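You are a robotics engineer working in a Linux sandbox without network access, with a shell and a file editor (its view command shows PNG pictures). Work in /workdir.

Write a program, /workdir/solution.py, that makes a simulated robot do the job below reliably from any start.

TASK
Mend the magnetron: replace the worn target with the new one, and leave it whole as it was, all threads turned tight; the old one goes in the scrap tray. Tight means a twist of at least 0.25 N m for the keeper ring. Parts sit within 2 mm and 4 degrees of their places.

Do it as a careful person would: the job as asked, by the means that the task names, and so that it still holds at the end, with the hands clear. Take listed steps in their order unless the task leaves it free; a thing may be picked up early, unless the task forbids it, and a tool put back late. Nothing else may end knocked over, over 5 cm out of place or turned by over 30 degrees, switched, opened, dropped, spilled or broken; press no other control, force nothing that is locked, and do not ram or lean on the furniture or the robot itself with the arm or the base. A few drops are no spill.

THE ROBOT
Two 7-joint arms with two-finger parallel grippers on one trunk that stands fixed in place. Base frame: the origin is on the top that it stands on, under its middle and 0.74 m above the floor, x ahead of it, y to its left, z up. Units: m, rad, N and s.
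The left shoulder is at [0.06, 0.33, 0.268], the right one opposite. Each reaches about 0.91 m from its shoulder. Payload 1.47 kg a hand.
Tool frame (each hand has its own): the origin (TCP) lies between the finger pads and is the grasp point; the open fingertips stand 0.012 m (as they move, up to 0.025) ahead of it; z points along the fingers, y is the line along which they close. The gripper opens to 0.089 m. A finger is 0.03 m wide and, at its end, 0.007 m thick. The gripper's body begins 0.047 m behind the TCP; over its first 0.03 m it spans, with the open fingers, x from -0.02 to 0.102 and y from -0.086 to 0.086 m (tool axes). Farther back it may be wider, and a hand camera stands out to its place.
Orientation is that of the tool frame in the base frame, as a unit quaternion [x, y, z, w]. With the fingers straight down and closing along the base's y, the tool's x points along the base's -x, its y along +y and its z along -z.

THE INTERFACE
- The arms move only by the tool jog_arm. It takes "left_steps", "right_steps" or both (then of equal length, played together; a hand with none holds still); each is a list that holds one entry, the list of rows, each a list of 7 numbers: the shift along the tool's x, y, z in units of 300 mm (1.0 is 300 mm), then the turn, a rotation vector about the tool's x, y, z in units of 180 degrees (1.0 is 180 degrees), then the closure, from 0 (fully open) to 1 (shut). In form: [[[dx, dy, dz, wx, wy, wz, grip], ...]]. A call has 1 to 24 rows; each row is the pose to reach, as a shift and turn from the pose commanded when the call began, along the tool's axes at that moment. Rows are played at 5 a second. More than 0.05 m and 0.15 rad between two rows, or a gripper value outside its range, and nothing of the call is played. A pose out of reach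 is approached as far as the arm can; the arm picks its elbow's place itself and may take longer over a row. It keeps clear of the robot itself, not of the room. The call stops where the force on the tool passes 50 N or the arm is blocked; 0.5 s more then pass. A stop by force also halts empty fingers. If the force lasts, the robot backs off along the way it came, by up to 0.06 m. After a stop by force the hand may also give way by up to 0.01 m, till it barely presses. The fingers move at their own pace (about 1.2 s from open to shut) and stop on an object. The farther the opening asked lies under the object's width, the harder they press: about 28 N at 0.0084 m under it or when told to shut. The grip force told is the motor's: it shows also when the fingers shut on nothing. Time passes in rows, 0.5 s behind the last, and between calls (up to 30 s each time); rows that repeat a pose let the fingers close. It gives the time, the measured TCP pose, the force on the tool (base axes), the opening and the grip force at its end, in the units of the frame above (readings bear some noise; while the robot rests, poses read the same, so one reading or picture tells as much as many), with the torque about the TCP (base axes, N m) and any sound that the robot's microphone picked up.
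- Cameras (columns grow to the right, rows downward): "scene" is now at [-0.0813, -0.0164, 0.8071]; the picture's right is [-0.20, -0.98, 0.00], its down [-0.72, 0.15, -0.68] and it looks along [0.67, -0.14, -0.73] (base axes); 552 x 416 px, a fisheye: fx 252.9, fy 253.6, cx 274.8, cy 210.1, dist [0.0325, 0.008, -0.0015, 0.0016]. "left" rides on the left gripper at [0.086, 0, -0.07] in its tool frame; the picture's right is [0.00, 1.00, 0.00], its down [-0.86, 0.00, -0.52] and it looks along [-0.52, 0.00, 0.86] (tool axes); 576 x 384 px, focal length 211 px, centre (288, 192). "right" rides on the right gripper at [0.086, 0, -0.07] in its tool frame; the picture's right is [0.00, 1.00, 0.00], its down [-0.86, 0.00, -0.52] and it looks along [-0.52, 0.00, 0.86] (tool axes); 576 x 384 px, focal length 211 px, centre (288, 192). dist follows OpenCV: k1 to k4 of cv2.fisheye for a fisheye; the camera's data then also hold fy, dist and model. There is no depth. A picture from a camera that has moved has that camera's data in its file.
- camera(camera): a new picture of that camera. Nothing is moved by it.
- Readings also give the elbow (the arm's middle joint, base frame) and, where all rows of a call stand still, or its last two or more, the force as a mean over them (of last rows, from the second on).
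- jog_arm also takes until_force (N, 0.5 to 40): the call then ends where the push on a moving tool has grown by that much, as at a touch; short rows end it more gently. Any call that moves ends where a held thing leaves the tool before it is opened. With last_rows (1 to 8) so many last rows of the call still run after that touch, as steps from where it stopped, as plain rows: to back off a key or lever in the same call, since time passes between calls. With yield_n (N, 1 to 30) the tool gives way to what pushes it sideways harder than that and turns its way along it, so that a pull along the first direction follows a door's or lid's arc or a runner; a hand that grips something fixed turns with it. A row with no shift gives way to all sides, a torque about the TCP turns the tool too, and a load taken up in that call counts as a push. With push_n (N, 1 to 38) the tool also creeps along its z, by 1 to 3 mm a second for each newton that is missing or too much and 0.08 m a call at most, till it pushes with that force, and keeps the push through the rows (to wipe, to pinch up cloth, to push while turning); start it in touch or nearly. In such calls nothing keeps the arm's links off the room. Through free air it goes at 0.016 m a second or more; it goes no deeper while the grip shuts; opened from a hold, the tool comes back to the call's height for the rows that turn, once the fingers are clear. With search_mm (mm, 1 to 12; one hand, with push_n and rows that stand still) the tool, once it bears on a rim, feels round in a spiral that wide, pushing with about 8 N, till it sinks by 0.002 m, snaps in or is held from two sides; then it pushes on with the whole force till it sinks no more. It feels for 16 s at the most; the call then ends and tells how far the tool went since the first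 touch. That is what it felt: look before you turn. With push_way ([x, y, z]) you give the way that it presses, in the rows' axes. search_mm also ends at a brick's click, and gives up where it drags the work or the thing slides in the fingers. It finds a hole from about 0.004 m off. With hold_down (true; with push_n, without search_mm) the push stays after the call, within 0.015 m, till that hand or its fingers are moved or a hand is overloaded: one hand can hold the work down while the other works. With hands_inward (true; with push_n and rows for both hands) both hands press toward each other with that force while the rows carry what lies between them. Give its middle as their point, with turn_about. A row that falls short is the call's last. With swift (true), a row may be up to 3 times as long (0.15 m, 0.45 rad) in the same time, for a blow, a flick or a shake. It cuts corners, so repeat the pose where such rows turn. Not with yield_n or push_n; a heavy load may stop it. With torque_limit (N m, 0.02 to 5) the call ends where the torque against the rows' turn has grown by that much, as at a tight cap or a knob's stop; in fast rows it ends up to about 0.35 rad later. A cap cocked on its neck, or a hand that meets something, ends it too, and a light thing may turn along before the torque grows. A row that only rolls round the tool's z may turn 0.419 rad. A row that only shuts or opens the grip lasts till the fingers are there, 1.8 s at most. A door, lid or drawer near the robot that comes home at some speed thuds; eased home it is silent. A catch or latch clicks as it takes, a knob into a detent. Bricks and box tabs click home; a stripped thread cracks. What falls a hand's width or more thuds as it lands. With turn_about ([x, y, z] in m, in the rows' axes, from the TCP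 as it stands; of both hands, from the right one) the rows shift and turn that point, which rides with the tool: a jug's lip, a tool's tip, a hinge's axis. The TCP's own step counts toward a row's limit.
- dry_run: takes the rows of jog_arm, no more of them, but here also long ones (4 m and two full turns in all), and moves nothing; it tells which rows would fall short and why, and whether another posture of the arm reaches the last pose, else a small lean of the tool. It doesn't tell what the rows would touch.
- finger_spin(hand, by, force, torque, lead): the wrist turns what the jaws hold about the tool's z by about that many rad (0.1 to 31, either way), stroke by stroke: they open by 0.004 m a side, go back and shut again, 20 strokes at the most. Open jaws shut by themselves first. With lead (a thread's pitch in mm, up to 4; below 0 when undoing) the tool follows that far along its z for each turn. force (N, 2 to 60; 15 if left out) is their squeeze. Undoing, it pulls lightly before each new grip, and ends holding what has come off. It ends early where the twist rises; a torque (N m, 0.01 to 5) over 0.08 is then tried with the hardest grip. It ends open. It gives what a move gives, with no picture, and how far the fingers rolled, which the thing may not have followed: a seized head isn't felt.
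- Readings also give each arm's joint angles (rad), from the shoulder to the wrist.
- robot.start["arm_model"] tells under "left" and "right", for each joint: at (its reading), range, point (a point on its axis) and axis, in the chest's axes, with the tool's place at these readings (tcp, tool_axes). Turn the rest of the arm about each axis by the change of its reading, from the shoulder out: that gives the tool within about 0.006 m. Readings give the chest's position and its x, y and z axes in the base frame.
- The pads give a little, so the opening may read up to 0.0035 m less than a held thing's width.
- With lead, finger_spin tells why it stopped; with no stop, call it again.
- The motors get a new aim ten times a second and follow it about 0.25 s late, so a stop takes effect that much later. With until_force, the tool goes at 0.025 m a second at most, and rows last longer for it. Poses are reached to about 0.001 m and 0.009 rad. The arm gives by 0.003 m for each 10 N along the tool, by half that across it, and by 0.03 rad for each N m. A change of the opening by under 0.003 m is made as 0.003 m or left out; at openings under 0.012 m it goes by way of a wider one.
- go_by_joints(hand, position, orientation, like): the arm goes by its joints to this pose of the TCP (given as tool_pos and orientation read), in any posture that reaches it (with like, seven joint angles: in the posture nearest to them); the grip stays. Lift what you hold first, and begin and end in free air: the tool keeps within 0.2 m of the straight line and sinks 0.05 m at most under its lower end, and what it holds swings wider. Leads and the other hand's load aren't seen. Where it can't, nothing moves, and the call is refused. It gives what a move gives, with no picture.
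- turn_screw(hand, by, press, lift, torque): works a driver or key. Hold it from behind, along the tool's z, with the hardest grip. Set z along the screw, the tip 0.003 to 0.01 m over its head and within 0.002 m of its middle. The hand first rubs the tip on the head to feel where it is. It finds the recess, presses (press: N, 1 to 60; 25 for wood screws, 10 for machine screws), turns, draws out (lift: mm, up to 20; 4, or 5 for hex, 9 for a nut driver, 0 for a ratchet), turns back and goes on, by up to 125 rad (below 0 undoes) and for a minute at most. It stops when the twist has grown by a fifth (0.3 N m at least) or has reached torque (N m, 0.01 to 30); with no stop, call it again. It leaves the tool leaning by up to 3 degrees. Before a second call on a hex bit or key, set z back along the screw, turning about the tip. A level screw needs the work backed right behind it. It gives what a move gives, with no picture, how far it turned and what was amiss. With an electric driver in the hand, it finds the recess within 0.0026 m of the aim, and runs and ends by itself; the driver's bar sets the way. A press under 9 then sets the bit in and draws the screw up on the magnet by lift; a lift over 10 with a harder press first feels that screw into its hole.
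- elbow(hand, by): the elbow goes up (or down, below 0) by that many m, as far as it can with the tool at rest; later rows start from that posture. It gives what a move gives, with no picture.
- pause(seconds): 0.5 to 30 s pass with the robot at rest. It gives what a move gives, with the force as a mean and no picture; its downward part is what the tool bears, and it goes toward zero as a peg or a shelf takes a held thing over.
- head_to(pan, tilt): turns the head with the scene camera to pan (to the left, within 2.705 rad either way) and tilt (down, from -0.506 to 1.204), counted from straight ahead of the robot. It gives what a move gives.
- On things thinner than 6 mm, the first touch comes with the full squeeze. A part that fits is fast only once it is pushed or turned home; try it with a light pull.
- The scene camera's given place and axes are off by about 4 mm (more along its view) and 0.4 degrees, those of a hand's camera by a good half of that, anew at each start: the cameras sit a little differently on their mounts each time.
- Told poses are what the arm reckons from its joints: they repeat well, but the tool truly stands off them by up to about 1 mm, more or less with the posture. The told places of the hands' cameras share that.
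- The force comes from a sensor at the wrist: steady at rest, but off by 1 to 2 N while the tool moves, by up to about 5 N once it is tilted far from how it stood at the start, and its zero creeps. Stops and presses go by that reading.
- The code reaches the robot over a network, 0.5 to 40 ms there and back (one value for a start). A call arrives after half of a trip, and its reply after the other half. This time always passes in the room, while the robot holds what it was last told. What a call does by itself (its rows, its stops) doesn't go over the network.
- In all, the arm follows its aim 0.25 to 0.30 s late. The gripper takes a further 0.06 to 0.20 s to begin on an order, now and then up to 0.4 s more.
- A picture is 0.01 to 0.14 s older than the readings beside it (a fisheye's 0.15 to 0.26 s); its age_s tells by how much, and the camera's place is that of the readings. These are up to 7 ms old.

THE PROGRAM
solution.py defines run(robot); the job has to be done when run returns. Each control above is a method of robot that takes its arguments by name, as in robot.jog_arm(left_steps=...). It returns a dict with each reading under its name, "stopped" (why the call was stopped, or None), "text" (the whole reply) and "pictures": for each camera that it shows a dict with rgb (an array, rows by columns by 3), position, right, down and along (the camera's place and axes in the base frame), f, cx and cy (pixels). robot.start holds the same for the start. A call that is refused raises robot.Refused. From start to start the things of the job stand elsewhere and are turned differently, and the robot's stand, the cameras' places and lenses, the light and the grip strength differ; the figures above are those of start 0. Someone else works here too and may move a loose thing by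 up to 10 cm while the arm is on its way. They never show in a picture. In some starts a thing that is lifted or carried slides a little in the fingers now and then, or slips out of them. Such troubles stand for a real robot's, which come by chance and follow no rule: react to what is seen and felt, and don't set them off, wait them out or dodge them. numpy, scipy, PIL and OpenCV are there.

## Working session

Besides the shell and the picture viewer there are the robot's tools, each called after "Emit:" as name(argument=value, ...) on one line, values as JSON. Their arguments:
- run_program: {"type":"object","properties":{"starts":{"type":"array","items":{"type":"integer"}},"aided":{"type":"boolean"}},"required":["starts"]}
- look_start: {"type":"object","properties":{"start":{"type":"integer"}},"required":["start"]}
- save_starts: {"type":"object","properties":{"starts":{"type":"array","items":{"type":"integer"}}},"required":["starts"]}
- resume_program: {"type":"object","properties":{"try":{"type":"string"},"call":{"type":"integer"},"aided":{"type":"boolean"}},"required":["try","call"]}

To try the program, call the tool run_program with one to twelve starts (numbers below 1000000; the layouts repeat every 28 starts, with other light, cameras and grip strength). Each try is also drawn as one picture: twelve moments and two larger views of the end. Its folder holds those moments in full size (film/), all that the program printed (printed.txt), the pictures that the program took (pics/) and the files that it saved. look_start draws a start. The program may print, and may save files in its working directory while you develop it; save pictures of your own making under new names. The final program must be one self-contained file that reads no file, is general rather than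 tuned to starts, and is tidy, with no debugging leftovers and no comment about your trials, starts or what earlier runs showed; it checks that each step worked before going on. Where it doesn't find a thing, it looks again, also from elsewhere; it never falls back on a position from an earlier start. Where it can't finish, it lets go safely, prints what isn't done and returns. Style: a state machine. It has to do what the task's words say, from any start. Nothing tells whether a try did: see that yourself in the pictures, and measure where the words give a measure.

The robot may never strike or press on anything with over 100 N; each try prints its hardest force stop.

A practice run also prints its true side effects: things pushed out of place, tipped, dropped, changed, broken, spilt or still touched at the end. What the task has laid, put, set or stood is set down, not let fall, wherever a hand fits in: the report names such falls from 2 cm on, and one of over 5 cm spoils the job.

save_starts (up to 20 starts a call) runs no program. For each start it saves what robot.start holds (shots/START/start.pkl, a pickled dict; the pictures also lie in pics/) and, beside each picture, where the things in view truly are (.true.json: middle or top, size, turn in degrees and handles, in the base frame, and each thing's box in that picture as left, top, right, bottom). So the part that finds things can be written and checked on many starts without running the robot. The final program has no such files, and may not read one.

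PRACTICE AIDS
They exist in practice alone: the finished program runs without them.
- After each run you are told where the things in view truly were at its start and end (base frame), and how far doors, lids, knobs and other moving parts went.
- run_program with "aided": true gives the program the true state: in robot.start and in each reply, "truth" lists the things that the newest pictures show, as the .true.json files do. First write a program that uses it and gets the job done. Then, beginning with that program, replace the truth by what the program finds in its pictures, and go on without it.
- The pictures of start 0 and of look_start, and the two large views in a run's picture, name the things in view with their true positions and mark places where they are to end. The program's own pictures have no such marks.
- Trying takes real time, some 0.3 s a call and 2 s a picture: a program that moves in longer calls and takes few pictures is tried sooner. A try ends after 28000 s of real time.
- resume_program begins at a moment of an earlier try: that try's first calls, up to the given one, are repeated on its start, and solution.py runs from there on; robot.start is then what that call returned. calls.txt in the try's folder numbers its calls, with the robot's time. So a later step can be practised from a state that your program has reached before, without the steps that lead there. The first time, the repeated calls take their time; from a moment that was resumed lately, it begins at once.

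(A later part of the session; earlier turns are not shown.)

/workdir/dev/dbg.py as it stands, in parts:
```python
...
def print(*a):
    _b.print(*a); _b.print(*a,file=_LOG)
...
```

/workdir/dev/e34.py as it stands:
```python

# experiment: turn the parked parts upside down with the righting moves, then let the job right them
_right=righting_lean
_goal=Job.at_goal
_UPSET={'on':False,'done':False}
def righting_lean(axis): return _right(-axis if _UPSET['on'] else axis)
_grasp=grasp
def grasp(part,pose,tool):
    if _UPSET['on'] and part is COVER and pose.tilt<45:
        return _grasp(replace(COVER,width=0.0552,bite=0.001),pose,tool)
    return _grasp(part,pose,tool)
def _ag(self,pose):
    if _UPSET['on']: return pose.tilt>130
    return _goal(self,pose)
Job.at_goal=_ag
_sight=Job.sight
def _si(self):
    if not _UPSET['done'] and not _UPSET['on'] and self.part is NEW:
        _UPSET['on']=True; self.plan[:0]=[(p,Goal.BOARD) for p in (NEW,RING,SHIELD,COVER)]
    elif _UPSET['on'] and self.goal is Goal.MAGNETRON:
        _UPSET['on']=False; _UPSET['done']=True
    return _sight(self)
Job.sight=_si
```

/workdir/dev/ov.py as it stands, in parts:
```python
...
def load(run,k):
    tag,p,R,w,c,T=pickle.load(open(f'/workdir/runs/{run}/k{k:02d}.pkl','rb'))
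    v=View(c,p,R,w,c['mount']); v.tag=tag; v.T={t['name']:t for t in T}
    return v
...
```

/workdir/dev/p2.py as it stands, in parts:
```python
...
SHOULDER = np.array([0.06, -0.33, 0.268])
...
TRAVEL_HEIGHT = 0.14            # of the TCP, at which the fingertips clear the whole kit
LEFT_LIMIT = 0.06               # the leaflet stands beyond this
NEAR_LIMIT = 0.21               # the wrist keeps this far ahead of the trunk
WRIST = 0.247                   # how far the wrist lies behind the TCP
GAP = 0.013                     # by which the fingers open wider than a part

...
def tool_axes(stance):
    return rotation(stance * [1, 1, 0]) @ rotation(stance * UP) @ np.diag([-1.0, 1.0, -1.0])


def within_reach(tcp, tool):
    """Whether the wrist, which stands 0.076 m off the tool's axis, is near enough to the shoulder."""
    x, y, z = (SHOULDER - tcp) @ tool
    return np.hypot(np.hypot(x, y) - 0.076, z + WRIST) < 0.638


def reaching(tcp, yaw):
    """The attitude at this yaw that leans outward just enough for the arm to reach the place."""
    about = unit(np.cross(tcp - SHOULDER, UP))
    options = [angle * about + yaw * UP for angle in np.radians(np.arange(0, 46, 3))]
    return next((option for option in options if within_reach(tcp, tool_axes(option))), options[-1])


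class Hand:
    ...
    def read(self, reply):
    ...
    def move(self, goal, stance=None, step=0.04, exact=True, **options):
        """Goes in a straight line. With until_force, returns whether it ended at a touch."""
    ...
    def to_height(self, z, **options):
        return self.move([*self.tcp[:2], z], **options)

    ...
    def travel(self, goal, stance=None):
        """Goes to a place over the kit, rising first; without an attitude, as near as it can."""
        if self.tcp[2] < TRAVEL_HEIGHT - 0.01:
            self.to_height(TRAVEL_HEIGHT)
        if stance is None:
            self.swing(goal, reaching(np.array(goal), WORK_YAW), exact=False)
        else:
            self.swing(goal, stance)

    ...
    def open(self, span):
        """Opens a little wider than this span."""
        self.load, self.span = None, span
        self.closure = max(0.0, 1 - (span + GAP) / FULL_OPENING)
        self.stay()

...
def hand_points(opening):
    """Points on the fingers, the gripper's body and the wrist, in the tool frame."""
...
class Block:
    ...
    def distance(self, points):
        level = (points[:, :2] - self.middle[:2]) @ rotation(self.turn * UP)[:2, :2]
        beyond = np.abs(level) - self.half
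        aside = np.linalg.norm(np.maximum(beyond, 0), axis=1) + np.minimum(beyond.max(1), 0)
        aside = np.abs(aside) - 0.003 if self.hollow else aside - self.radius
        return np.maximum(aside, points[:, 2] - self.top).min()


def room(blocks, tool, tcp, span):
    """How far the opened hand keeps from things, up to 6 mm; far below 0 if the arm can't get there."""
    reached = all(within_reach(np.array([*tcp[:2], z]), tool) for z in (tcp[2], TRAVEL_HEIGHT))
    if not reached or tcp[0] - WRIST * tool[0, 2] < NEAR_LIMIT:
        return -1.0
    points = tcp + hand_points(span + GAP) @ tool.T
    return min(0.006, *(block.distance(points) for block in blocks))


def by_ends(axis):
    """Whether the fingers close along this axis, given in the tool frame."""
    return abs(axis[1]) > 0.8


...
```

Emit:
run_program(starts=[4], aided=true)

```text
start 4: the program ran to its end; ended at 434 s after 322 calls; force stops 0; side effects: none; picture: runs/030_start4/film.png
truly, at the start (base frame, m): new target middle [0.697, -0.284, 0.015], turned 57.0 degrees; ground shield middle [0.51, -0.19, 0.065], turned 0.0 degrees; dust cover middle [0.51, -0.19, 0.095], turned 0.0 degrees; scrap top [0.66, -0.11, 0.012], turned 0.0 degrees; magnetron leaflet middle [0.566, 0.148, 0.133], turned -3.0 degrees; magnetron middle [0.51, -0.19, 0.038], turned 0.0 degrees; grey kit board middle [0.51, -0.13, 0.004], turned 0.0 degrees; scrap tray middle [0.66, -0.11, 0.022], turned 0.0 degrees
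truly, at the end (base frame, m): new target middle [0.298, -0.241, 0.015], turned 115.0 degrees; ground shield middle [0.375, -0.17, 0.031], turned 0.0 degrees; dust cover middle [0.384, -0.091, 0.021], turned -10.0 degrees; keeper ring middle [0.373, -0.242, 0.032], turned 137.0 degrees; worn target middle [0.66, -0.108, 0.019], turned -1.0 degrees; scrap top [0.66, -0.11, 0.012], turned 0.0 degrees; magnetron middle [0.508, -0.19, 0.038], turned -1.0 degrees; grey kit board middle [0.51, -0.13, 0.004], turned 0.0 degrees; magnetron leaflet middle [0.566, 0.148, 0.133], turned -3.0 degrees; scrap tray middle [0.66, -0.11, 0.022], turned 0.0 degrees
PARK: the dust cover has left the fingers
LOCATE: the hand didn't get to [ 0.37  -0.263  0.14 ]
LOCATE: the hand didn't get to [ 0.37  -0.264  0.14 ]
LOCATE: the hand didn't get to [ 0.371 -0.264  0.14 ]
LOCATE: the hand didn't get to [ 0.371 -0.264  0.14 ]
LOCATE: the hand didn't get to [ 0.371 -0.264  0.14 ]
LOCATE: the hand didn't get to [ 0.37  -0.264  0.14 ]
LOCATE: the hand didn't get to [ 0.37  -0.264  0.14 ]
LOCATE: the hand didn't get to [ 0.37  -0.264  0.14 ]
LOCATE: the hand didn't get to [ 0.37  -0.264  0.14 ]
LOCATE: the hand didn't get to [ 0.37  -0.264  0.14 ]
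FINISH: the hand didn't get to [ 0.37  -0.264  0.14 ]
Not done: the keeper ring is still to be put on the board.
Not done: the ground shield is still to be put on the board.
Not done: the dust cover is still to be put on the board.
Not done: the new target is still to be put on the magnetron.
Not done: the keeper ring is still to be put on the magnetron.
Not done: the ground shield is still to be put on the magnetron.
Not done: the dust cover is still to be put on the magnetron.
```

```bash
cd /workdir/runs/030_start4 && grep '^@\|^[A-Z]' log.txt | cut -c1-170 | sed -n '1,200p' | grep -v '^@ sight\|^@ lift\|^@ recover' | head -90; grep -n "LOCATE: the hand" log.txt | head -1
```

```text
@ prepare dust cover t=0 tries 0
@ survey dust cover t=9 tries 0
@   calib [ 0.1  0.6  2.6 -1.2  1.7  0.9] [ 0.5094 -0.1892  0.0945] err 0.32
@   k15 match[2] new target [ 0.696  -0.2827  0.0128] tilt 1 q 0.89 | err [-1.   1.3 -2.2] tilt 0 0.1s
@   k15 match[59] new target [ 0.696  -0.2827  0.0128] tilt 1 q 0.89 | err [-1.   1.3 -2.2] tilt 0 1.1s
@ locate dust cover t=57 tries 0
@   k17 match[1] dust cover [ 0.5092 -0.189   0.0945] tilt 0 q 0.91 | err [-0.8  1.  -0.5] tilt 0 0.1s
@ grip dust cover t=63 tries 1
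@ park dust cover t=72 tries 1
PARK: the dust cover has left the fingers
@ locate dust cover t=78 tries 2
@   k19 match[2] dust cover [ 0.3826 -0.0904  0.0207] tilt 1 q 0.84 | err [-1.4  0.6 -0.3] tilt 0 0.2s
@ locate ground shield t=83 tries 0
@   k21 match[1] ground shield [ 0.5092 -0.1888  0.0641] tilt 1 q 0.88 | err [-0.8  1.2 -0.9] tilt 0 0.1s
@ grip ground shield t=88 tries 1
@ park ground shield t=97 tries 1
@   release foot 0.0079 held [-0.1 -0.  20.7] F [-0.1  0.4  0.2] Mz 0.0 att [-0.   -0.    1.57]
@ locate ground shield t=107 tries 1
@   k23 match[2] ground shield [ 0.3741 -0.1689  0.0307] tilt 1 q 0.79 | err [-0.9  1.1 -0.3] tilt 0 0.2s
@ locate keeper ring t=112 tries 0
@   k25 match[1] keeper ring [ 0.5093 -0.189   0.0698] tilt 2 q 0.78 | err [-0.7  1.  -0.2] tilt 0 0.1s
@ grip keeper ring t=117 tries 1
@ unscrew keeper ring t=125 tries 1
@ park keeper ring t=242 tries 1
@   release foot 0.0087 held [ 0.   0.  15.8] F [-0.5  0.7  0.9] Mz 0.0 att [-0.    0.    1.57]
@ locate keeper ring t=253 tries 1
@   k27 match[2] keeper ring [ 0.3839 -0.252   0.0177] tilt 2 q 0.93 | err [-1.1  1.  -0.3] tilt 0 0.1s
@ locate worn target t=262 tries 0
@   k30 match[1] worn target [ 0.508  -0.1888  0.0702] tilt 0 q 0.95 | err [-1.   1.2 -0.8] tilt 0 0.1s
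@ grip worn target t=267 tries 1
@ discard worn target t=280 tries 1
@   release foot 0.0118 held [-0.  -0.  22.9] F [0.1 0.3 1. ] Mz -0.02 att [-0.   -0.    1.57]
@ locate worn target t=291 tries 1
@   k33 match[2] worn target [ 0.6594 -0.1061  0.0185] tilt 1 q 0.99 | err [-0.6  1.9 -0.5] tilt 0 0.1s
@   k33 match[59] worn target [ 0.6595 -0.1061  0.0185] tilt 1 q 0.99 | err [-0.5  1.9 -0.5] tilt 0 2.6s
@ locate new target t=296 tries 0
@   k35 match[2] new target [ 0.6964 -0.2828  0.0139] tilt 1 q 0.85 | err [-0.6  1.2 -1.1] tilt 0 0.1s
@   k35 match[59] new target [ 0.6963 -0.2828  0.0139] tilt 1 q 0.86 | err [-0.7  1.2 -1.1] tilt 0 1.2s
@ grip new target t=303 tries 1
@ park new target t=313 tries 1
@   release foot 0.0085 held [ 3.9 -0.  25.8] F [-0.3  1.4  0.3] Mz -0.05 att [ 1.04 -0.14  4.58]
@ locate new target t=330 tries 1
@   k37 match[2] new target [ 0.2988 -0.2412  0.0218] tilt 172 q 0.20 | err [-1.2 -1.2 -3.2] tilt 90 0.1s
@   k37 match[59] new target [ 0.2992 -0.2391  0.0232] tilt 91 q 0.77 | err [-0.8  0.9 -1.8] tilt 90 1.1s
@   k39 match[2] new target [ 0.299  -0.2395  0.0238] tilt 89 q 0.73 | err [-1.   0.5 -1.2] tilt 90 0.2s
@ grip new target t=349 tries 2
@ park new target t=368 tries 2
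@   release foot 0.0198 held [ 4.4 -0.  17.1] F [-0.1  0.6  0.5] Mz -0.06 att [ 1.03 -0.15  4.57]
@ locate new target t=378 tries 2
@   k41 match[2] new target [ 0.2972 -0.2407  0.014 ] tilt 178 q 0.98 | err [-0.8  0.3 -1. ] tilt 180 0.1s
@   k41 match[59] new target [ 0.2972 -0.2407  0.014 ] tilt 178 q 1.00 | err [-0.8  0.3 -1. ] tilt 180 1.7s
@ locate keeper ring t=391 tries 0
@   k43 match[2] keeper ring [ 0.3839 -0.2515  0.0172] tilt 1 q 0.96 | err [-1.1  1.5 -0.8] tilt 0 0.1s
@ grip keeper ring t=399 tries 1
@ park keeper ring t=410 tries 1
@   release foot 0.0076 held [ 2.3  0.  21.6] F [-0.6  0.6  0.4] Mz -0.12 att [ 0.77 -0.71  3.97]
@ locate keeper ring t=425 tries 1
LOCATE: the hand didn't get to [ 0.37  -0.263  0.14 ]
@ locate keeper ring t=427 tries 2
LOCATE: the hand didn't get to [ 0.37  -0.264  0.14 ]
@ locate keeper ring t=427 tries 3
LOCATE: the hand didn't get to [ 0.371 -0.264  0.14 ]
@ locate keeper ring t=428 tries 4
LOCATE: the hand didn't get to [ 0.371 -0.264  0.14 ]
@ locate keeper ring t=429 tries 5
LOCATE: the hand didn't get to [ 0.371 -0.264  0.14 ]
@ locate keeper ring t=430 tries 6
LOCATE: the hand didn't get to [ 0.37  -0.264  0.14 ]
@ locate keeper ring t=430 tries 7
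LOCATE: the hand didn't get to [ 0.37  -0.264  0.14 ]
@ locate keeper ring t=431 tries 8
LOCATE: the hand didn't get to [ 0.37  -0.264  0.14 ]
@ locate keeper ring t=432 tries 9
LOCATE: the hand didn't get to [ 0.37  -0.264  0.14 ]
@ locate keeper ring t=433 tries 10
LOCATE: the hand didn't get to [ 0.37  -0.264  0.14 ]
@ finish keeper ring t=433 tries 11
FINISH: the hand didn't get to [ 0.37  -0.264  0.14 ]
Not done: the keeper ring is still to be put on the board.
Not done: the ground shield is still to be put on the board.
Not done: the dust cover is still to be put on the board.
Not done: the new target is still to be put on the magnetron.
Not done: the keeper ring is still to be put on the magnetron.
Not done: the ground shield is still to be put on the magnetron.
Not done: the dust cover is still to be put on the magnetron.
344:LOCATE: the hand didn't get to [ 0.37  -0.263  0.14 ]
```

View /workdir/runs/030_start4/film.png

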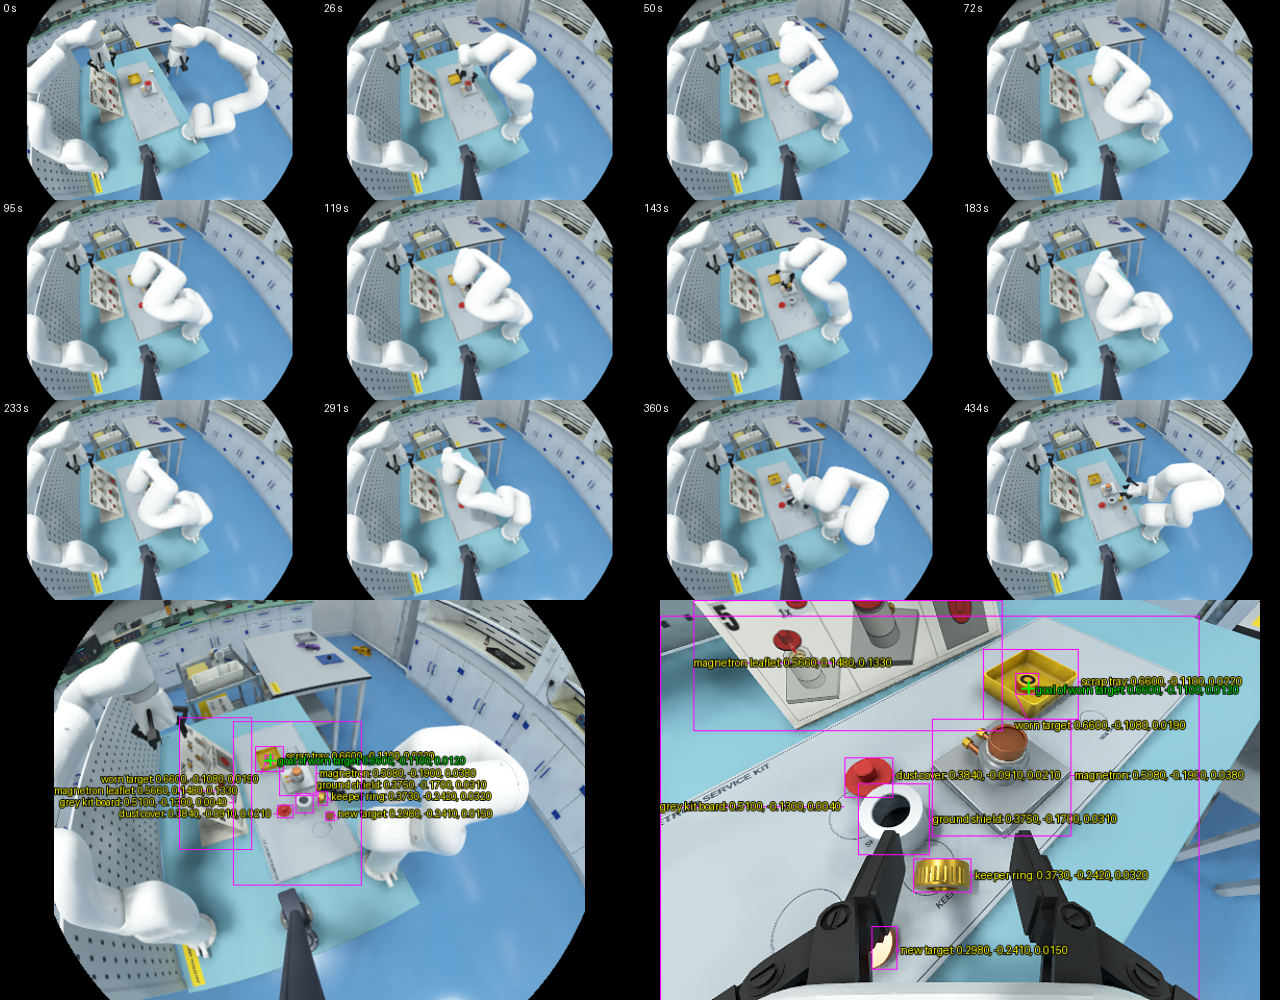

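```bash
cd /workdir/runs/030_start4 && sed -n '328,347p' log.txt | cut -c1-330; ls; tail -25 calls.txt | cut -c1-150 | head -16
```

```text
  [404.9] jog2 c=0.33  p=[0.384, -0.2588, 0.0628] w=0.0596 F=[0.0, 1.1, 0.3] M=[-0.19, 0.0, -0.01] q7=0.623 
  [406.9] jog7 c=0.33 {'until_force': 4} p=[0.3842, -0.2585, 0.0387] w=0.0596 F=[-0.4, 0.7, 0.7] M=[-0.15, -0.05, -0.04] q7=0.571 
  [408.8] jog1 c=1.00  p=[0.3845, -0.2585, 0.0386] w=0.0473 F=[0.2, 0.8, 0.7] M=[-0.16, 0.0, -0.02] q7=0.565 
@ lift keeper ring t=409 tries 1
  [409.9] jog3 c=1.00  p=[0.3841, -0.2583, 0.0443] w=0.0473 F=[-0.3, 0.7, -0.2] M=[-0.18, -0.03, -0.04] q7=0.579 
@ park keeper ring t=410 tries 1
  [412.0] jog7 c=1.00  p=[0.3838, -0.2585, 0.1241] w=0.0473 F=[-0.1, 0.7, -1.0] M=[-0.12, -0.02, -0.03] q7=0.731 
  [416.7] jog21 c=1.00  p=[0.3715, -0.2633, 0.1258] w=0.0473 F=[-0.3, 1.0, -0.6] M=[-0.15, -0.03, -0.03] q7=-1.169 
  [419.4] jog9 c=1.00  p=[0.3708, -0.2644, 0.1265] w=0.0473 F=[0.0, 1.1, -1.1] M=[-0.1, 0.0, -0.12] q7=-2.485 
  [420.7] jog4 c=1.00  p=[0.371, -0.264, 0.0568] w=0.0473 F=[-0.5, 0.6, -1.0] M=[-0.07, -0.03, -0.12] q7=-2.913 
  [423.3] jog15 c=1.00 {'until_force': 3} p=[0.3704, -0.2634, 0.0407] w=0.0473 F=[-0.6, 0.6, 0.4] M=[-0.08, 0.0, -0.12] q7=-3.0 stopped in row 10 (right hand): the force on the tool changed by as much as was asked; the commanded pose now lies on the row's li
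@   release foot 0.0076 held [ 2.3  0.  21.6] F [-0.6  0.6  0.4] Mz -0.12 att [ 0.77 -0.71  3.97]
  [424.4] jog1 c=0.33  p=[0.3704, -0.2634, 0.0407] w=0.0596 F=[-0.5, 1.0, 0.1] M=[-0.09, -0.03, -0.16] q7=-3.0 
  [425.4] jog2 c=0.33  p=[0.3703, -0.2633, 0.0524] w=0.0596 F=[-0.4, 1.1, -0.3] M=[-0.06, -0.06, -0.15] q7=-2.922 
@ locate keeper ring t=425 tries 1
  [426.6] jog3 c=0.33  p=[0.3705, -0.2639, 0.1231] w=0.0596 F=[0.0, 0.9, -0.1] M=[-0.06, -0.02, -0.1] q7=-2.501 
LOCATE: the hand didn't get to [ 0.37  -0.263  0.14 ]
@ recover keeper ring t=427 tries 2
@ sight keeper ring t=427 tries 2
@ locate keeper ring t=427 tries 2
calls.txt
film
film.png
k01.pkl
k02.pkl
k03.pkl
k04.pkl
k05.pkl
k06.pkl
k07.pkl
k08.pkl
k09.pkl
k10.pkl
k11.pkl
k12.pkl
k13.pkl
k14.pkl
k15.pkl
k16.pkl
k17.pkl
k18.pkl
k19.pkl
k20.pkl
k21.pkl
k22.pkl
k23.pkl
k24.pkl
k25.pkl
k26.pkl
k27.pkl
k28.pkl
k29.pkl
k30.pkl
k31.pkl
k32.pkl
k33.pkl
k34.pkl
k35.pkl
k36.pkl
k37.pkl
k38.pkl
k39.pkl
k40.pkl
k41.pkl
k42.pkl
k43.pkl
log.txt
pics
printed.txt
solution.py
298 402.0 s jog_arm
299 402.9 s jog_arm
300 404.0 s jog_arm
301 404.9 s jog_arm
302 406.9 s jog_arm
303 408.8 s jog_arm
304 409.9 s jog_arm
305 412.0 s jog_arm
306 416.7 s jog_arm
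307 419.4 s jog_arm
308 420.7 s jog_arm
309 423.3 s jog_arm
310 424.4 s jog_arm
311 425.4 s jog_arm
312 426.6 s jog_arm
313 427.3 s jog_arm
```

```bash
cd /workdir/dev && cat > ed.py <<'E'
class F:
    def __init__(s,n): s.n=n; s.s=open(n).read()
    def rep(s,a,b,n=1):
        assert s.s.count(a)==n,(s.s.count(a),a)
        s.s=s.s.replace(a,b)
    def between(s,a,b,t):
        i=s.s.index(a); j=s.s.index(b,i); s.s=s.s[:i]+t+s.s[j:]
    def save(s): open(s.n,'w').write(s.s)
E
python3 - <<'E'
from ed import F
f=F('p2.py')
f.rep('''NEAR_LIMIT = 0.21               # the wrist keeps this far ahead of the trunk
WRIST = 0.247                   # how far the wrist lies behind the TCP
''','''STRETCH = (0.15, 0.638)         # the least and the most that the arm can do
''')
f.between('def within_reach','def reaching','''def stretch(tcp, tool):
    """How far the wrist, 0.247 m behind the TCP and 0.076 m aside, is from the shoulder."""
    x, y, z = (SHOULDER - tcp) @ tool
    return np.hypot(np.hypot(x, y) - 0.076, z + 0.247)


''')
f.rep('''    return next((option for option in options if within_reach(tcp, tool_axes(option))), options[-1])''','''    return next((o for o in options if stretch(tcp, tool_axes(o)) < STRETCH[1]), options[-1])''')
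f.between('def room','def by_ends','''def room(blocks, tool, tcp, span):
    """How far the opened hand keeps from things, up to 6 mm; less where the arm is at its limits."""
    stretches = [stretch(np.array([*tcp[:2], z]), tool) for z in (tcp[2], TRAVEL_HEIGHT)]
    if max(stretches) > STRETCH[1]:
        return -1.0
    points = tcp + hand_points(span + GAP) @ tool.T
    return min(0.006, 0.1 * (min(stretches) - STRETCH[0]), *(block.distance(points) for block in blocks))


''')
f.rep('''        if self.tcp[2] < TRAVEL_HEIGHT - 0.01:
            self.to_height(TRAVEL_HEIGHT)
''','''        above = np.array([*self.tcp[:2], TRAVEL_HEIGHT])
        if self.tcp[2] < TRAVEL_HEIGHT - 0.01:
            self.move(above, exact=False)
        if self.tcp[2] < TRAVEL_HEIGHT - 0.01:
            self.move(above, reaching(above, self.yaw))
''')
f.save()
E
cat > sh.sh <<'E'
grep '^@\|^[A-Z]' /workdir/runs/$1/log.txt | grep -v '^@ sight\|^@ lift\|^@ recover' | sed -n "/${2:-prepare}/,\$p" | cut -c1-150 | sed 's/@   //; s/ground //; s/keeper //; s/dust //; s/  */ /g'
E
cd .. && cat dev/p1.py dev/p2.py dev/dbg.py dev/e34.py > solution.py
```

```text
(no output)
```

Emit:
run_program(starts=[4,11], aided=true)

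```text
start 4: the program ran to its end; ended at 930 s after 712 calls; force stops 0; side effects: none; picture: runs/031_start4/film.png
truly, at the start (base frame, m): new target middle [0.697, -0.284, 0.015], turned 57.0 degrees; ground shield middle [0.51, -0.19, 0.065], turned 0.0 degrees; dust cover middle [0.51, -0.19, 0.095], turned 0.0 degrees; scrap top [0.66, -0.11, 0.012], turned 0.0 degrees; magnetron leaflet middle [0.566, 0.148, 0.133], turned -3.0 degrees; magnetron middle [0.51, -0.19, 0.038], turned 0.0 degrees; grey kit board middle [0.51, -0.13, 0.004], turned 0.0 degrees; scrap tray middle [0.66, -0.11, 0.022], turned 0.0 degrees
truly, at the end (base frame, m): new target middle [0.738, -0.307, 0.007], turned -61.0 degrees; ground shield middle [0.384, -0.248, 0.031], turned 9.0 degrees; dust cover middle [0.547, -0.101, 0.024], turned -104.0 degrees; keeper ring middle [0.277, -0.198, 0.018], turned -5.0 degrees; worn target middle [0.662, -0.107, 0.019], turned -3.0 degrees; scrap top [0.66, -0.11, 0.012], turned 0.0 degrees; magnetron leaflet middle [0.566, 0.148, 0.133], turned -3.0 degrees; scrap tray middle [0.66, -0.11, 0.022], turned 0.0 degrees; magnetron middle [0.51, -0.189, 0.038], turned -3.0 degrees; grey kit board middle [0.51, -0.13, 0.004], turned 0.0 degrees
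PARK: the new target has left the fingers
PARK: the keeper ring has left the fingers
PARK: the keeper ring has left the fingers
GRIP: the fingers closed to 0.051 m, not on the dust cover
PARK: the dust cover has left the fingers
PARK: the dust cover has left the fingers
GRIP: the fingers closed to 0.000 m, not on the new target
GRIP: the fingers closed to 0.000 m, not on the new target
GRIP: the fingers closed to 0.000 m, not on the new target
GRIP: the fingers closed to 0.000 m, not on the new target
GRIP: the fingers closed to 0.000 m, not on the new target
Not done: the new target is still to be put on the magnetron.
Not done: the keeper ring is still to be put on the magnetron.
Not done: the ground shield is still to be put on the magnetron.
Not done: the dust cover is still to be put on the magnetron.

start 11: the program ran to its end; ended at 1582 s after 875 calls; force stops 0; side effects: none; picture: runs/031_start11/film.png
truly, at the start (base frame, m): new target middle [0.713, -0.217, 0.015], turned 150.0 degrees; ground shield middle [0.51, -0.19, 0.065], turned 0.0 degrees; dust cover middle [0.51, -0.19, 0.095], turned 0.0 degrees; scrap top [0.66, -0.11, 0.012], turned 0.0 degrees; magnetron leaflet middle [0.591, 0.147, 0.133], turned -3.0 degrees; grey kit board middle [0.51, -0.13, 0.004], turned 0.0 degrees; magnetron middle [0.51, -0.19, 0.038], turned 0.0 degrees; scrap tray middle [0.66, -0.11, 0.022], turned 0.0 degrees
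truly, at the end (base frame, m): new target middle [0.301, -0.24, 0.015], turned -111.0 degrees; ground shield middle [0.397, -0.175, 0.037], turned 172.0 degrees; dust cover middle [0.386, -0.09, 0.021], turned -7.0 degrees; keeper ring middle [0.385, -0.255, 0.018], turned 119.0 degrees; worn target middle [0.661, -0.108, 0.019], turned -1.0 degrees; scrap top [0.66, -0.11, 0.012], turned 0.0 degrees; scrap tray middle [0.66, -0.11, 0.022], turned 0.0 degrees; magnetron middle [0.507, -0.19, 0.038], turned -1.0 degrees; grey kit board middle [0.51, -0.13, 0.004], turned 0.0 degrees; magnetron leaflet middle [0.591, 0.147, 0.133], turned -3.0 degrees
LOCATE: can't find the ground shield
LOCATE: can't find the ground shield
LOCATE: can't find the ground shield
Not done: the ground shield is still to be put on the board.
Not done: the dust cover is still to be put on the board.
Not done: the new target is still to be put on the magnetron.
Not done: the keeper ring is still to be put on the magnetron.
Not done: the ground shield is still to be put on the magnetron.
Not done: the dust cover is still to be put on the magnetron.
```

```bash
cd /workdir && bash dev/sh.sh 031_start4 'locate new' | grep -v '^@ grip\|^@ park'; echo; bash dev/sh.sh 031_start11 'locate new' | grep -v '^@ grip\|^@ park' | head -50
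```

```text
@ locate new target t=303 tries 0
k35 match[2] new target [ 0.6967 -0.283 0.014 ] tilt 2 q 0.89 | err [-0.3 1. -1. ] tilt 0 0.1s
k35 match[59] new target [ 0.6967 -0.283 0.014 ] tilt 2 q 0.88 | err [-0.3 1. -1. ] tilt 0 1.1s
PARK: the new target has left the fingers
@ locate new target t=329 tries 2
k37 match[2] new target [ 0.6804 -0.2984 -0.0007] tilt 16 q 0.00 | err [-20.6 31.6 -7.7] tilt 180 0.1s
k37 match[59] new target [ 0.6802 -0.2986 -0.0003] tilt 17 q 0.00 | err [-20.8 31.4 -7.3] tilt 180 0.7s
k40 match[2] new target [ 0.7004 -0.3286 0.005 ] tilt 180 q 0.98 | err [-0.6 1.4 -2. ] tilt 180 0.1s
k40 match[59] new target [ 0.7004 -0.3286 0.005 ] tilt 180 q 0.98 | err [-0.6 1.4 -2. ] tilt 180 1.6s
@ locate ring t=345 tries 0
k42 match[2] ring [ 0.384 -0.249 0.0173] tilt 1 q 0.94 | err [-1. 1. -0.7] tilt 0 0.1s
PARK: the ring has left the fingers
@ locate ring t=366 tries 2
k44 match[2] ring [ 0.3848 -0.2486 0.0173] tilt 1 q 0.91 | err [-0.2 0.4 -0.7] tilt 0 0.1s
release foot 0.0077 held [ 2.6 0. 21.7] F [-0.2 0.2 1.2] Mz -0.02 att [-0.86 -0.59 2.17]
@ locate ring t=396 tries 3
k46 match[2] ring [ 0.2996 -0.233 0.0252] tilt 165 q 0.22 | err [-0.4 3. -6.8] tilt 90 0.1s
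k46 match[59] ring [ 0.2992 -0.2352 0.0309] tilt 90 q 0.72 | err [-0.8 0.8 -1.1] tilt 90 3.6s
k48 match[2] ring [ 0.2991 -0.2353 0.0314] tilt 90 q 0.69 | err [-0.9 0.7 -0.6] tilt 90 0.3s
PARK: the ring has left the fingers
@ locate ring t=434 tries 5
k50 match[2] ring [ 0.2846 -0.2446 0.0154] tilt 36 q 0.00 | err [ 7.6 -46.6 -2.6] tilt 180 0.1s
k50 match[59] ring [ 0.2841 -0.2212 0.0476] tilt 88 q 0.24 | err [ 7.1 -23.2 29.6] tilt 180 0.7s
k53 match[2] ring [ 0.2771 -0.1972 0.0175] tilt 180 q 0.85 | err [ 0.1 0.8 -0.5] tilt 180 0.1s
@ locate shield t=448 tries 0
k55 match[2] shield [ 0.374 -0.169 0.0306] tilt 0 q 0.80 | err [-1. 1. -0.4] tilt 0 0.1s
release foot 0.0088 held [ 1.6 0. 20. ] F [ 0.1 -0.2 0.6] Mz -0.08 att [-1.05 0. 1.57]
@ locate shield t=481 tries 1
k57 match[2] shield [ 0.3767 -0.2507 0.0363] tilt 176 q 0.35 | err [-1.3 -3.7 -0.7] tilt 90 0.1s
k57 match[59] shield [ 0.3779 -0.2459 0.0366] tilt 89 q 0.74 | err [-0.1 1.1 -0.4] tilt 90 4.2s
k59 match[2] shield [ 0.3779 -0.246 0.0366] tilt 90 q 0.77 | err [-0.1 1. -0.4] tilt 90 0.3s
release foot 0.0074 held [ 4.6 -0. 12.8] F [0.1 0.3 1.5] Mz -0.06 att [-1.05 -0. 1.57]
@ locate shield t=528 tries 2
k61 match[2] shield [ 0.3831 -0.2484 0.0289] tilt 176 q 0.68 | err [-0.9 -0.4 -2.1] tilt 180 0.1s
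k61 match[59] shield [ 0.3835 -0.247 0.0303] tilt 179 q 0.73 | err [-0.5 1. -0.7] tilt 180 4.1s
@ locate cover t=536 tries 0
k63 match[2] cover [ 0.3841 -0.0883 0.0201] tilt 0 q 0.89 | err [-0.9 0.7 -0.9] tilt 0 0.1s
release foot 0.0086 held [ 1.4 0. 17.9] F [0.5 0.7 1. ] Mz -0.12 att [-0.08 -1.04 3.07]
@ locate cover t=572 tries 1
k65 match[2] cover [ 0.4853 -0.0585 0.0401] tilt 9 q 0.06 | err [-18.7 4.5 19.1] tilt 0 0.1s
k65 match[59] cover [ 0.4817 -0.0512 0.0201] tilt 88 q 0.23 | err [-22.3 11.8 -0.9] tilt 0 0.9s
k68 match[2] cover [ 0.5026 -0.0621 0.0211] tilt 1 q 0.79 | err [-1.4 0.9 0.1] tilt 0 0.1s
GRIP: the fingers closed to 0.051 m, not on the cover
@ locate cover t=605 tries 3
k70 match[2] cover [ 0.5044 -0.0603 0.0217] tilt 1 q 0.82 | err [-0.6 0.7 0.7] tilt 0 0.1s
PARK: the cover has left the fingers
@ locate cover t=629 tries 5
k72 match[2] cover [ 0.5015 -0.0689 0.0213] tilt 1 q 0.85 | err [-0.5 1.1 0.3] tilt 0 0.1s
release foot 0.0075 held [ 0.4 0. 16.6] F [0.4 0.1 0.6] Mz -0.07 att [-0.07 -1.04 3.07]
@ locate cover t=665 tries 6
k74 match[2] cover [ 0.4856 -0.0591 0.0301] tilt 6 q 0.10 | err [-16.4 -5.1 9.1] tilt 0 0.1s
k74 match[59] cover [ 0.4826 -0.0518 0.017 ] tilt 89 q 0.18 | err [-19.4 2.2 -4. ] tilt 0 1.5s
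k77 match[2] cover [ 0.5011 -0.0525 0.0214] tilt 1 q 0.79 | err [-0.9 1.5 0.4] tilt 0 0.1s
release foot 0.0074 held [ 0.7 -0. 17.1] F [0.4 0. 0.8] Mz -0.06 att [-0.08 -1.05 3.07]
@ locate cover t=716 tries 7
k79 match[2] cover [ 0.4865 -0.0577 0.0293] tilt 9 q 0.08 | err [-16.5 -4.7 8.3] tilt 0 0.1s
k79 match[59] cover [ 0.4862 -0.0501 0.0126] tilt 96 q 0.26 | err [-16.8 2.9 -8.4] tilt 0 0.8s
k82 match[2] cover [ 0.5021 -0.0521 0.0208] tilt 1 q 0.81 | err [-0.9 0.9 -0.2] tilt 0 0.2s
PARK: the cover has left the fingers
@ locate cover t=763 tries 9
k84 match[2] cover [ 0.4559 -0.0634 0.0165] tilt 0 q 0.00 | err [-91.1 37.6 -7.5] tilt 138 0.0s
k84 match[59] cover [ 0.4559 -0.0634 0.0125] tilt 0 q 0.00 | err [-91.1 37.6 -11.5] tilt 138 0.5s
k87 match[2] cover [ 0.5463 -0.1067 0.0277] tilt 161 q 0.16 | err [-0.7 -5.7 3.7] tilt 138 0.1s
k87 match[59] cover [ 0.5465 -0.0993 0.0228] tilt 139 q 0.66 | err [-0.5 1.7 -1.2] tilt 138 1.8s
k89 match[2] cover [ 0.5465 -0.0995 0.0235] tilt 139 q 0.65 | err [-0.5 1.5 -0.5] tilt 138 0.3s
@ locate new target t=788 tries 0
k91 match[2] new target [ 0.7008 -0.3286 0.0068] tilt 179 q 0.97 | err [-0.2 1.4 -0.2] tilt 180 0.1s
k91 match[59] new target [ 0.7009 -0.3286 0.0068] tilt 179 q 0.97 | err [-0.1 1.4 -0.2] tilt 180 1.6s
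GRIP: the fingers closed to 0.000 m, not on the new target
k93 match[1] target seat [ 0.5094 -0.1872 0.0644] tilt 3 q 0.73 0.1s
@ locate new target t=816 tries 2
k95 match[2] new target [ 0.6822 -0.3289 0.0127] tilt 177 q 0.22 | err [ 3.2 -0.9 5.7] tilt 180 0.1s
k95 match[59] new target [ 0.6782 -0.3252 0.005 ] tilt 173 q 0.90 | err [-0.8 2.8 -2. ] tilt 180 0.9s
GRIP: the fingers closed to 0.000 m, not on the new target
k97 match[1] target seat [ 0.5095 -0.1873 0.0633] tilt 5 q 0.77 0.1s
@ locate new target t=837 tries 4
k99 match[2] new target [ 0.6956 -0.3185 0.015 ] tilt 167 q 0.11 | err [-7.4 4.5 8. ] tilt 180 0.1s
k99 match[59] new target [ 0.7026 -0.3214 0.0062] tilt 178 q 0.69 | err [-0.4 1.6 -0.8] tilt 180 0.7s
GRIP: the fingers closed to 0.000 m, not on the new target
k101 match[1] target seat [ 0.5092 -0.1873 0.0632] tilt 4 q 0.75 0.1s
@ locate new target t=866 tries 6
k103 match[2] new target [ 0.7122 -0.3079 0.0072] tilt 177 q 0.98 | err [-0.8 2.1 0.2] tilt 180 0.1s
k103 match[59] new target [ 0.7122 -0.3079 0.0071] tilt 178 q 0.98 | err [-0.8 2.1 0.1] tilt 180 1.2s
GRIP: the fingers closed to 0.000 m, not on the new target
k105 match[1] target seat [ 0.5094 -0.1875 0.0632] tilt 4 q 0.75 0.1s
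@ locate new target t=890 tries 8
k107 match[2] new target [ 0.7298 -0.3181 0.0165] tilt 176 q 0.16 | err [-6.2 0.9 9.5] tilt 180 0.1s
k107 match[59] new target [ 0.7355 -0.3178 0.007 ] tilt 179 q 0.97 | err [-0.5 1.2 0. ] tilt 180 0.7s
GRIP: the fingers closed to 0.000 m, not on the new target
k109 match[1] target seat [ 0.5094 -0.1871 0.0633] tilt 4 q 0.78 0.1s
@ locate new target t=920 tries 10
k111 match[2] new target [ 0.7375 -0.3043 0.0059] tilt 178 q 0.96 | err [-0.5 2.7 -1.1] tilt 180 0.1s
k111 match[59] new target [ 0.7375 -0.3043 0.0059] tilt 178 q 0.97 | err [-0.5 2.7 -1.1] tilt 180 1.4s
@ finish new target t=927 tries 11
Not done: the new target is still to be put on the magnetron.
Not done: the ring is still to be put on the magnetron.
Not done: the shield is still to be put on the magnetron.
Not done: the cover is still to be put on the magnetron.

@ locate new target t=302 tries 0
k35 match[2] new target [ 0.7129 -0.2164 0.0134] tilt 1 q 0.93 | err [-0.1 0.6 -1.6] tilt 0 0.1s
k35 match[59] new target [ 0.7128 -0.2164 0.0135] tilt 1 q 0.93 | err [-0.2 0.6 -1.5] tilt 0 1.1s
release foot 0.0078 held [ 3.5 0. 25.6] F [-0.3 -0.8 -0.3] Mz 0.06 att [-0.86 -0.59 2.17]
@ locate new target t=341 tries 1
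k37 match[2] new target [ 0.3001 -0.2385 0.0218] tilt 159 q 0.32 | err [ 1.1 0.5 -3.2] tilt 90 0.1s
k37 match[59] new target [ 0.2987 -0.2382 0.025 ] tilt 88 q 0.70 | err [-0.3 0.8 0. ] tilt 90 1.2s
k39 match[2] new target [ 0.2989 -0.2382 0.0249] tilt 88 q 0.67 | err [-0.1 0.8 -0.1] tilt 90 0.2s
release foot 0.0222 held [ 4. 0. 16.] F [-0.4 -0.6 0. ] Mz 0.1 att [-0.86 -0.59 2.17]
@ locate new target t=380 tries 2
k41 match[2] new target [ 0.3013 -0.239 0.0145] tilt 178 q 0.97 | err [ 0.3 1. -0.5] tilt 180 0.1s
k41 match[59] new target [ 0.3013 -0.239 0.0145] tilt 178 q 0.97 | err [ 0.3 1. -0.5] tilt 180 1.7s
@ locate ring t=388 tries 0
k43 match[2] ring [ 0.3847 -0.2522 0.018 ] tilt 1 q 0.92 | err [0.7 0.8 0. ] tilt 0 0.1s
release foot 0.0098 held [ 2. 0. 21.2] F [-1.3 0.7 0.9] Mz -0.14 att [ 1.03 -0.15 4.57]
@ locate ring t=427 tries 1
k45 match[2] ring [ 0.3771 -0.251 0.0279] tilt 175 q 0.28 | err [ 0.1 1. -4.1] tilt 90 0.1s
k45 match[59] ring [ 0.3774 -0.2513 0.0317] tilt 90 q 0.75 | err [ 0.4 0.7 -0.3] tilt 90 3.7s
k47 match[2] ring [ 0.3773 -0.2519 0.0322] tilt 91 q 0.66 | err [0.3 0.1 0.2] tilt 90 0.3s
release foot 0.0091 held [-0.9 0. 16.9] F [-1.1 0.4 -0.3] Mz -0.15 att [ 1.03 -0.15 4.57]
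@ locate ring t=484 tries 2
k49 match[2] ring [ 0.3853 -0.2538 0.0176] tilt 180 q 0.84 | err [ 0.3 1.2 -0.4] tilt 180 0.1s
@ locate shield t=497 tries 0
k51 match[2] shield [ 0.3765 -0.1694 0.0315] tilt 1 q 0.77 | err [0.5 0.6 0.5] tilt 0 0.1s
release foot 0.0084 held [ 1.8 -0. 19.9] F [-1. 0.5 0.8] Mz -0.12 att [ 1.04 -0.15 4.57]
@ locate shield t=531 tries 1
k53 match[2] shield [ 0.3707 -0.1689 0.0474] tilt 177 q 0.21 | err [-26.3 6.1 10.4] tilt 90 0.1s
k53 match[59] shield [ 0.3882 -0.1729 0.0373] tilt 88 q 0.36 | err [-8.8 2.1 0.3] tilt 90 4.7s
k56 match[2] shield [ 0.47 -0.2211 0.0338] tilt 176 q 0.21 | err [ 73. -46.1 -3.2] tilt 90 0.1s
k56 match[59] shield [ 0.4859 -0.2244 0.089 ] tilt 91 q 0.51 | err [ 88.9 -49.4 52. ] tilt 90 13.4s
k58 match[2] shield [ 0.4859 -0.2244 0.0886] tilt 91 q 0.28 | err [ 88.9 -49.4 51.6] tilt 90 0.3s
k60 match[2] shield [ 0.5023 -0.2212 0.0464] tilt 165 q 0.23 | err [105.3 -46.2 9.4] tilt 90 0.2s
k60 match[59] shield [ 0.5155 -0.2236 0.1176] tilt 90 q 0.41 | err [118.5 -48.6 80.6] tilt 90 14.7s
k62 match[1] shield [ 0.3835 -0.2516 0.0681] tilt 3 q 0.22 | err [-13.5 -76.6 31.1] tilt 90 0.1s
k62 match[59] shield [ 0.384 -0.2526 0.0198] tilt 25 q 0.38 | err [-13. -77.6 -17.2] tilt 90 5.6s
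k65 match[2] shield [ 0.3828 -0.261 0.0323] tilt 1 q 0.29 | err [-14.2 -86. -4.7] tilt 90 0.2s
k65 match[59] shield [ 0.3841 -0.2564 0.0166] tilt 4 q 0.42 | err [-12.9 -81.4 -20.4] tilt 90 4.0s
k67 match[2] shield [ 0.1901 -0.26 0.0357] tilt 173 q 0.20 | err [-206.9 -85. -1.3] tilt 90 0.1s
k67 match[59] shield [ 0.1859 -0.2616 0.0372] tilt 89 q 0.44 | err [-211.1 -86.6 0.2] tilt 90 3.3s
k69 match[2] shield [ 0.5074 -0.1859 0.0374] tilt 3 q 0.45 | err [110.4 -10.9 0.4] tilt 90 0.1s
k69 match[59] shield [ 0.507 -0.189 0.0424] tilt 2 q 0.60 | err [110. -14. 5.4] tilt 90 12.8s
k72 match[1] shield [0.551 0.073 0.0672] tilt 9 q 0.29 | err [154. 248. 30.2] tilt 90 0.1s
k72 match[59] shield [0.5573 0.0703 0.0359] tilt 95 q 0.31 | err [160.3 245.3 -1.1] tilt 90 5.5s
k74 match[2] shield [ 0.2594 -0.1949 0.0226] tilt 173 q 0.37 | err [-137.6 -19.9 -14.4] tilt 90 0.2s
k74 match[59] shield [ 0.2596 -0.1921 0.0198] tilt 160 q 0.46 | err [-137.4 -17.1 -17.2] tilt 90 5.3s
k76 match[2] shield [ 0.4707 -0.225 0.0351] tilt 176 q 0.23 | err [ 73.7 -50. -1.9] tilt 90 0.2s
k76 match[59] shield [ 0.4768 -0.2256 0.0247] tilt 88 q 0.50 | err [ 79.8 -50.6 -12.3] tilt 90 5.5s
k79 match[2] shield [ 0.5386 -0.2227 0.024 ] tilt 175 q 0.29 | err [141.6 -47.7 -13. ] tilt 90 0.1s
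k79 match[59] shield [ 0.545 -0.2244 0.034 ] tilt 89 q 0.44 | err [148. -49.4 -3. ] tilt 90 3.4s
k81 match[2] shield [ 0.5084 -0.1828 0.0264] tilt 176 q 0.45 | err [111.4 -7.8 -10.6] tilt 90 0.2s
```

```bash
cd /workdir && grep -B4 'has left the' runs/031_start4/log.txt | cut -c1-120; cd dev; cat > t26.py <<'E'
from ov import *
v=load('031_start11',54); print(v.tcp,v.T['ground shield'])
ims=[cv2.resize(v.rgb,None,fx=2,fy=2,interpolation=cv2.INTER_CUBIC)]
save('a.png',ims)
E
python3 t26.py
```

```text
@ lift new target t=325 tries 1
  [325.9] jog3 c=1.00  p=[0.6961, -0.2903, 0.0447] w=0.0325 F=[0.1, 0.6, -0.6] M=[-0.12, 0.02, -0.01] q7=0.927 
@ park new target t=326 tries 1
  [327.5] jog6 c=1.00  p=[0.6964, -0.2907, 0.1069] w=0.0 F=[-0.2, 0.9, 0.0] M=[-0.14, -0.02, -0.04] q7=0.976 stopped in 
PARK: the new target has left the fingers
--
@ lift keeper ring t=361 tries 1
  [362.4] jog3 c=1.00  p=[0.3838, -0.2556, 0.0436] w=0.0473 F=[-0.3, 0.8, -1.0] M=[-0.13, -0.05, -0.04] q7=0.668 
@ park keeper ring t=362 tries 1
  [364.1] jog7 c=1.00  p=[0.3841, -0.2557, 0.1046] w=0.0283 F=[-0.5, 0.7, 0.5] M=[-0.12, -0.07, -0.05] q7=0.778 stopped 
PARK: the keeper ring has left the fingers
--
@ lift keeper ring t=430 tries 4
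  [430.7] jog3 c=1.00  p=[0.3041, -0.2427, 0.0532] w=0.0473 F=[-0.1, 0.5, -0.6] M=[-0.11, -0.03, -0.01] q7=0.377 
@ park keeper ring t=431 tries 4
  [432.2] jog7 c=1.00  p=[0.3043, -0.2421, 0.1129] w=0.0288 F=[-0.8, -0.2, 0.4] M=[-0.01, -0.13, -0.06] q7=0.414 stopped
PARK: the keeper ring has left the fingers
--
@ lift dust cover t=624 tries 4
  [625.5] jog3 c=1.00  p=[0.5092, -0.062, 0.0425] w=0.0557 F=[0.4, 0.6, 0.3] M=[-0.1, 0.01, 0.01] q7=0.969 
@ park dust cover t=626 tries 4
  [627.5] jog8 c=1.00  p=[0.5084, -0.0624, 0.11] w=0.0039 F=[-0.1, 0.2, 0.5] M=[-0.05, -0.06, 0.0] q7=0.96 stopped in ro
PARK: the dust cover has left the fingers
--
  [754.4] jog4 c=1.00  p=[0.4547, -0.0479, 0.1393] w=0.0557 F=[0.5, 0.1, 0.4] M=[-0.01, 0.05, -0.02] q7=0.972 
  [756.8] jog9 c=1.00  p=[0.455, -0.0477, 0.1409] w=0.0557 F=[0.3, 0.1, -0.2] M=[-0.01, 0.0, -0.03] q7=2.445 
  [758.9] jog5 c=1.00  p=[0.4545, -0.0491, 0.0594] w=0.0543 F=[0.6, 0.1, -0.1] M=[-0.01, 0.03, -0.04] q7=2.583 
  [761.3] jog15 c=1.00 {'until_force': 3} p=[0.4552, -0.0483, 0.0454] w=0.0344 F=[0.9, 0.6, 0.3] M=[-0.03, 0.08, -0.1] q
PARK: the dust cover has left the fingers
[ 0.374  -0.1692  0.2605] {'name': 'ground shield', 'centre': [0.397, -0.175, 0.037], 'size': [0.058, 0.058, 0.046], 'yaw': 172.0, 'tilt': 90, 'foot_top_z': [-0.004, 0.078]}
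```

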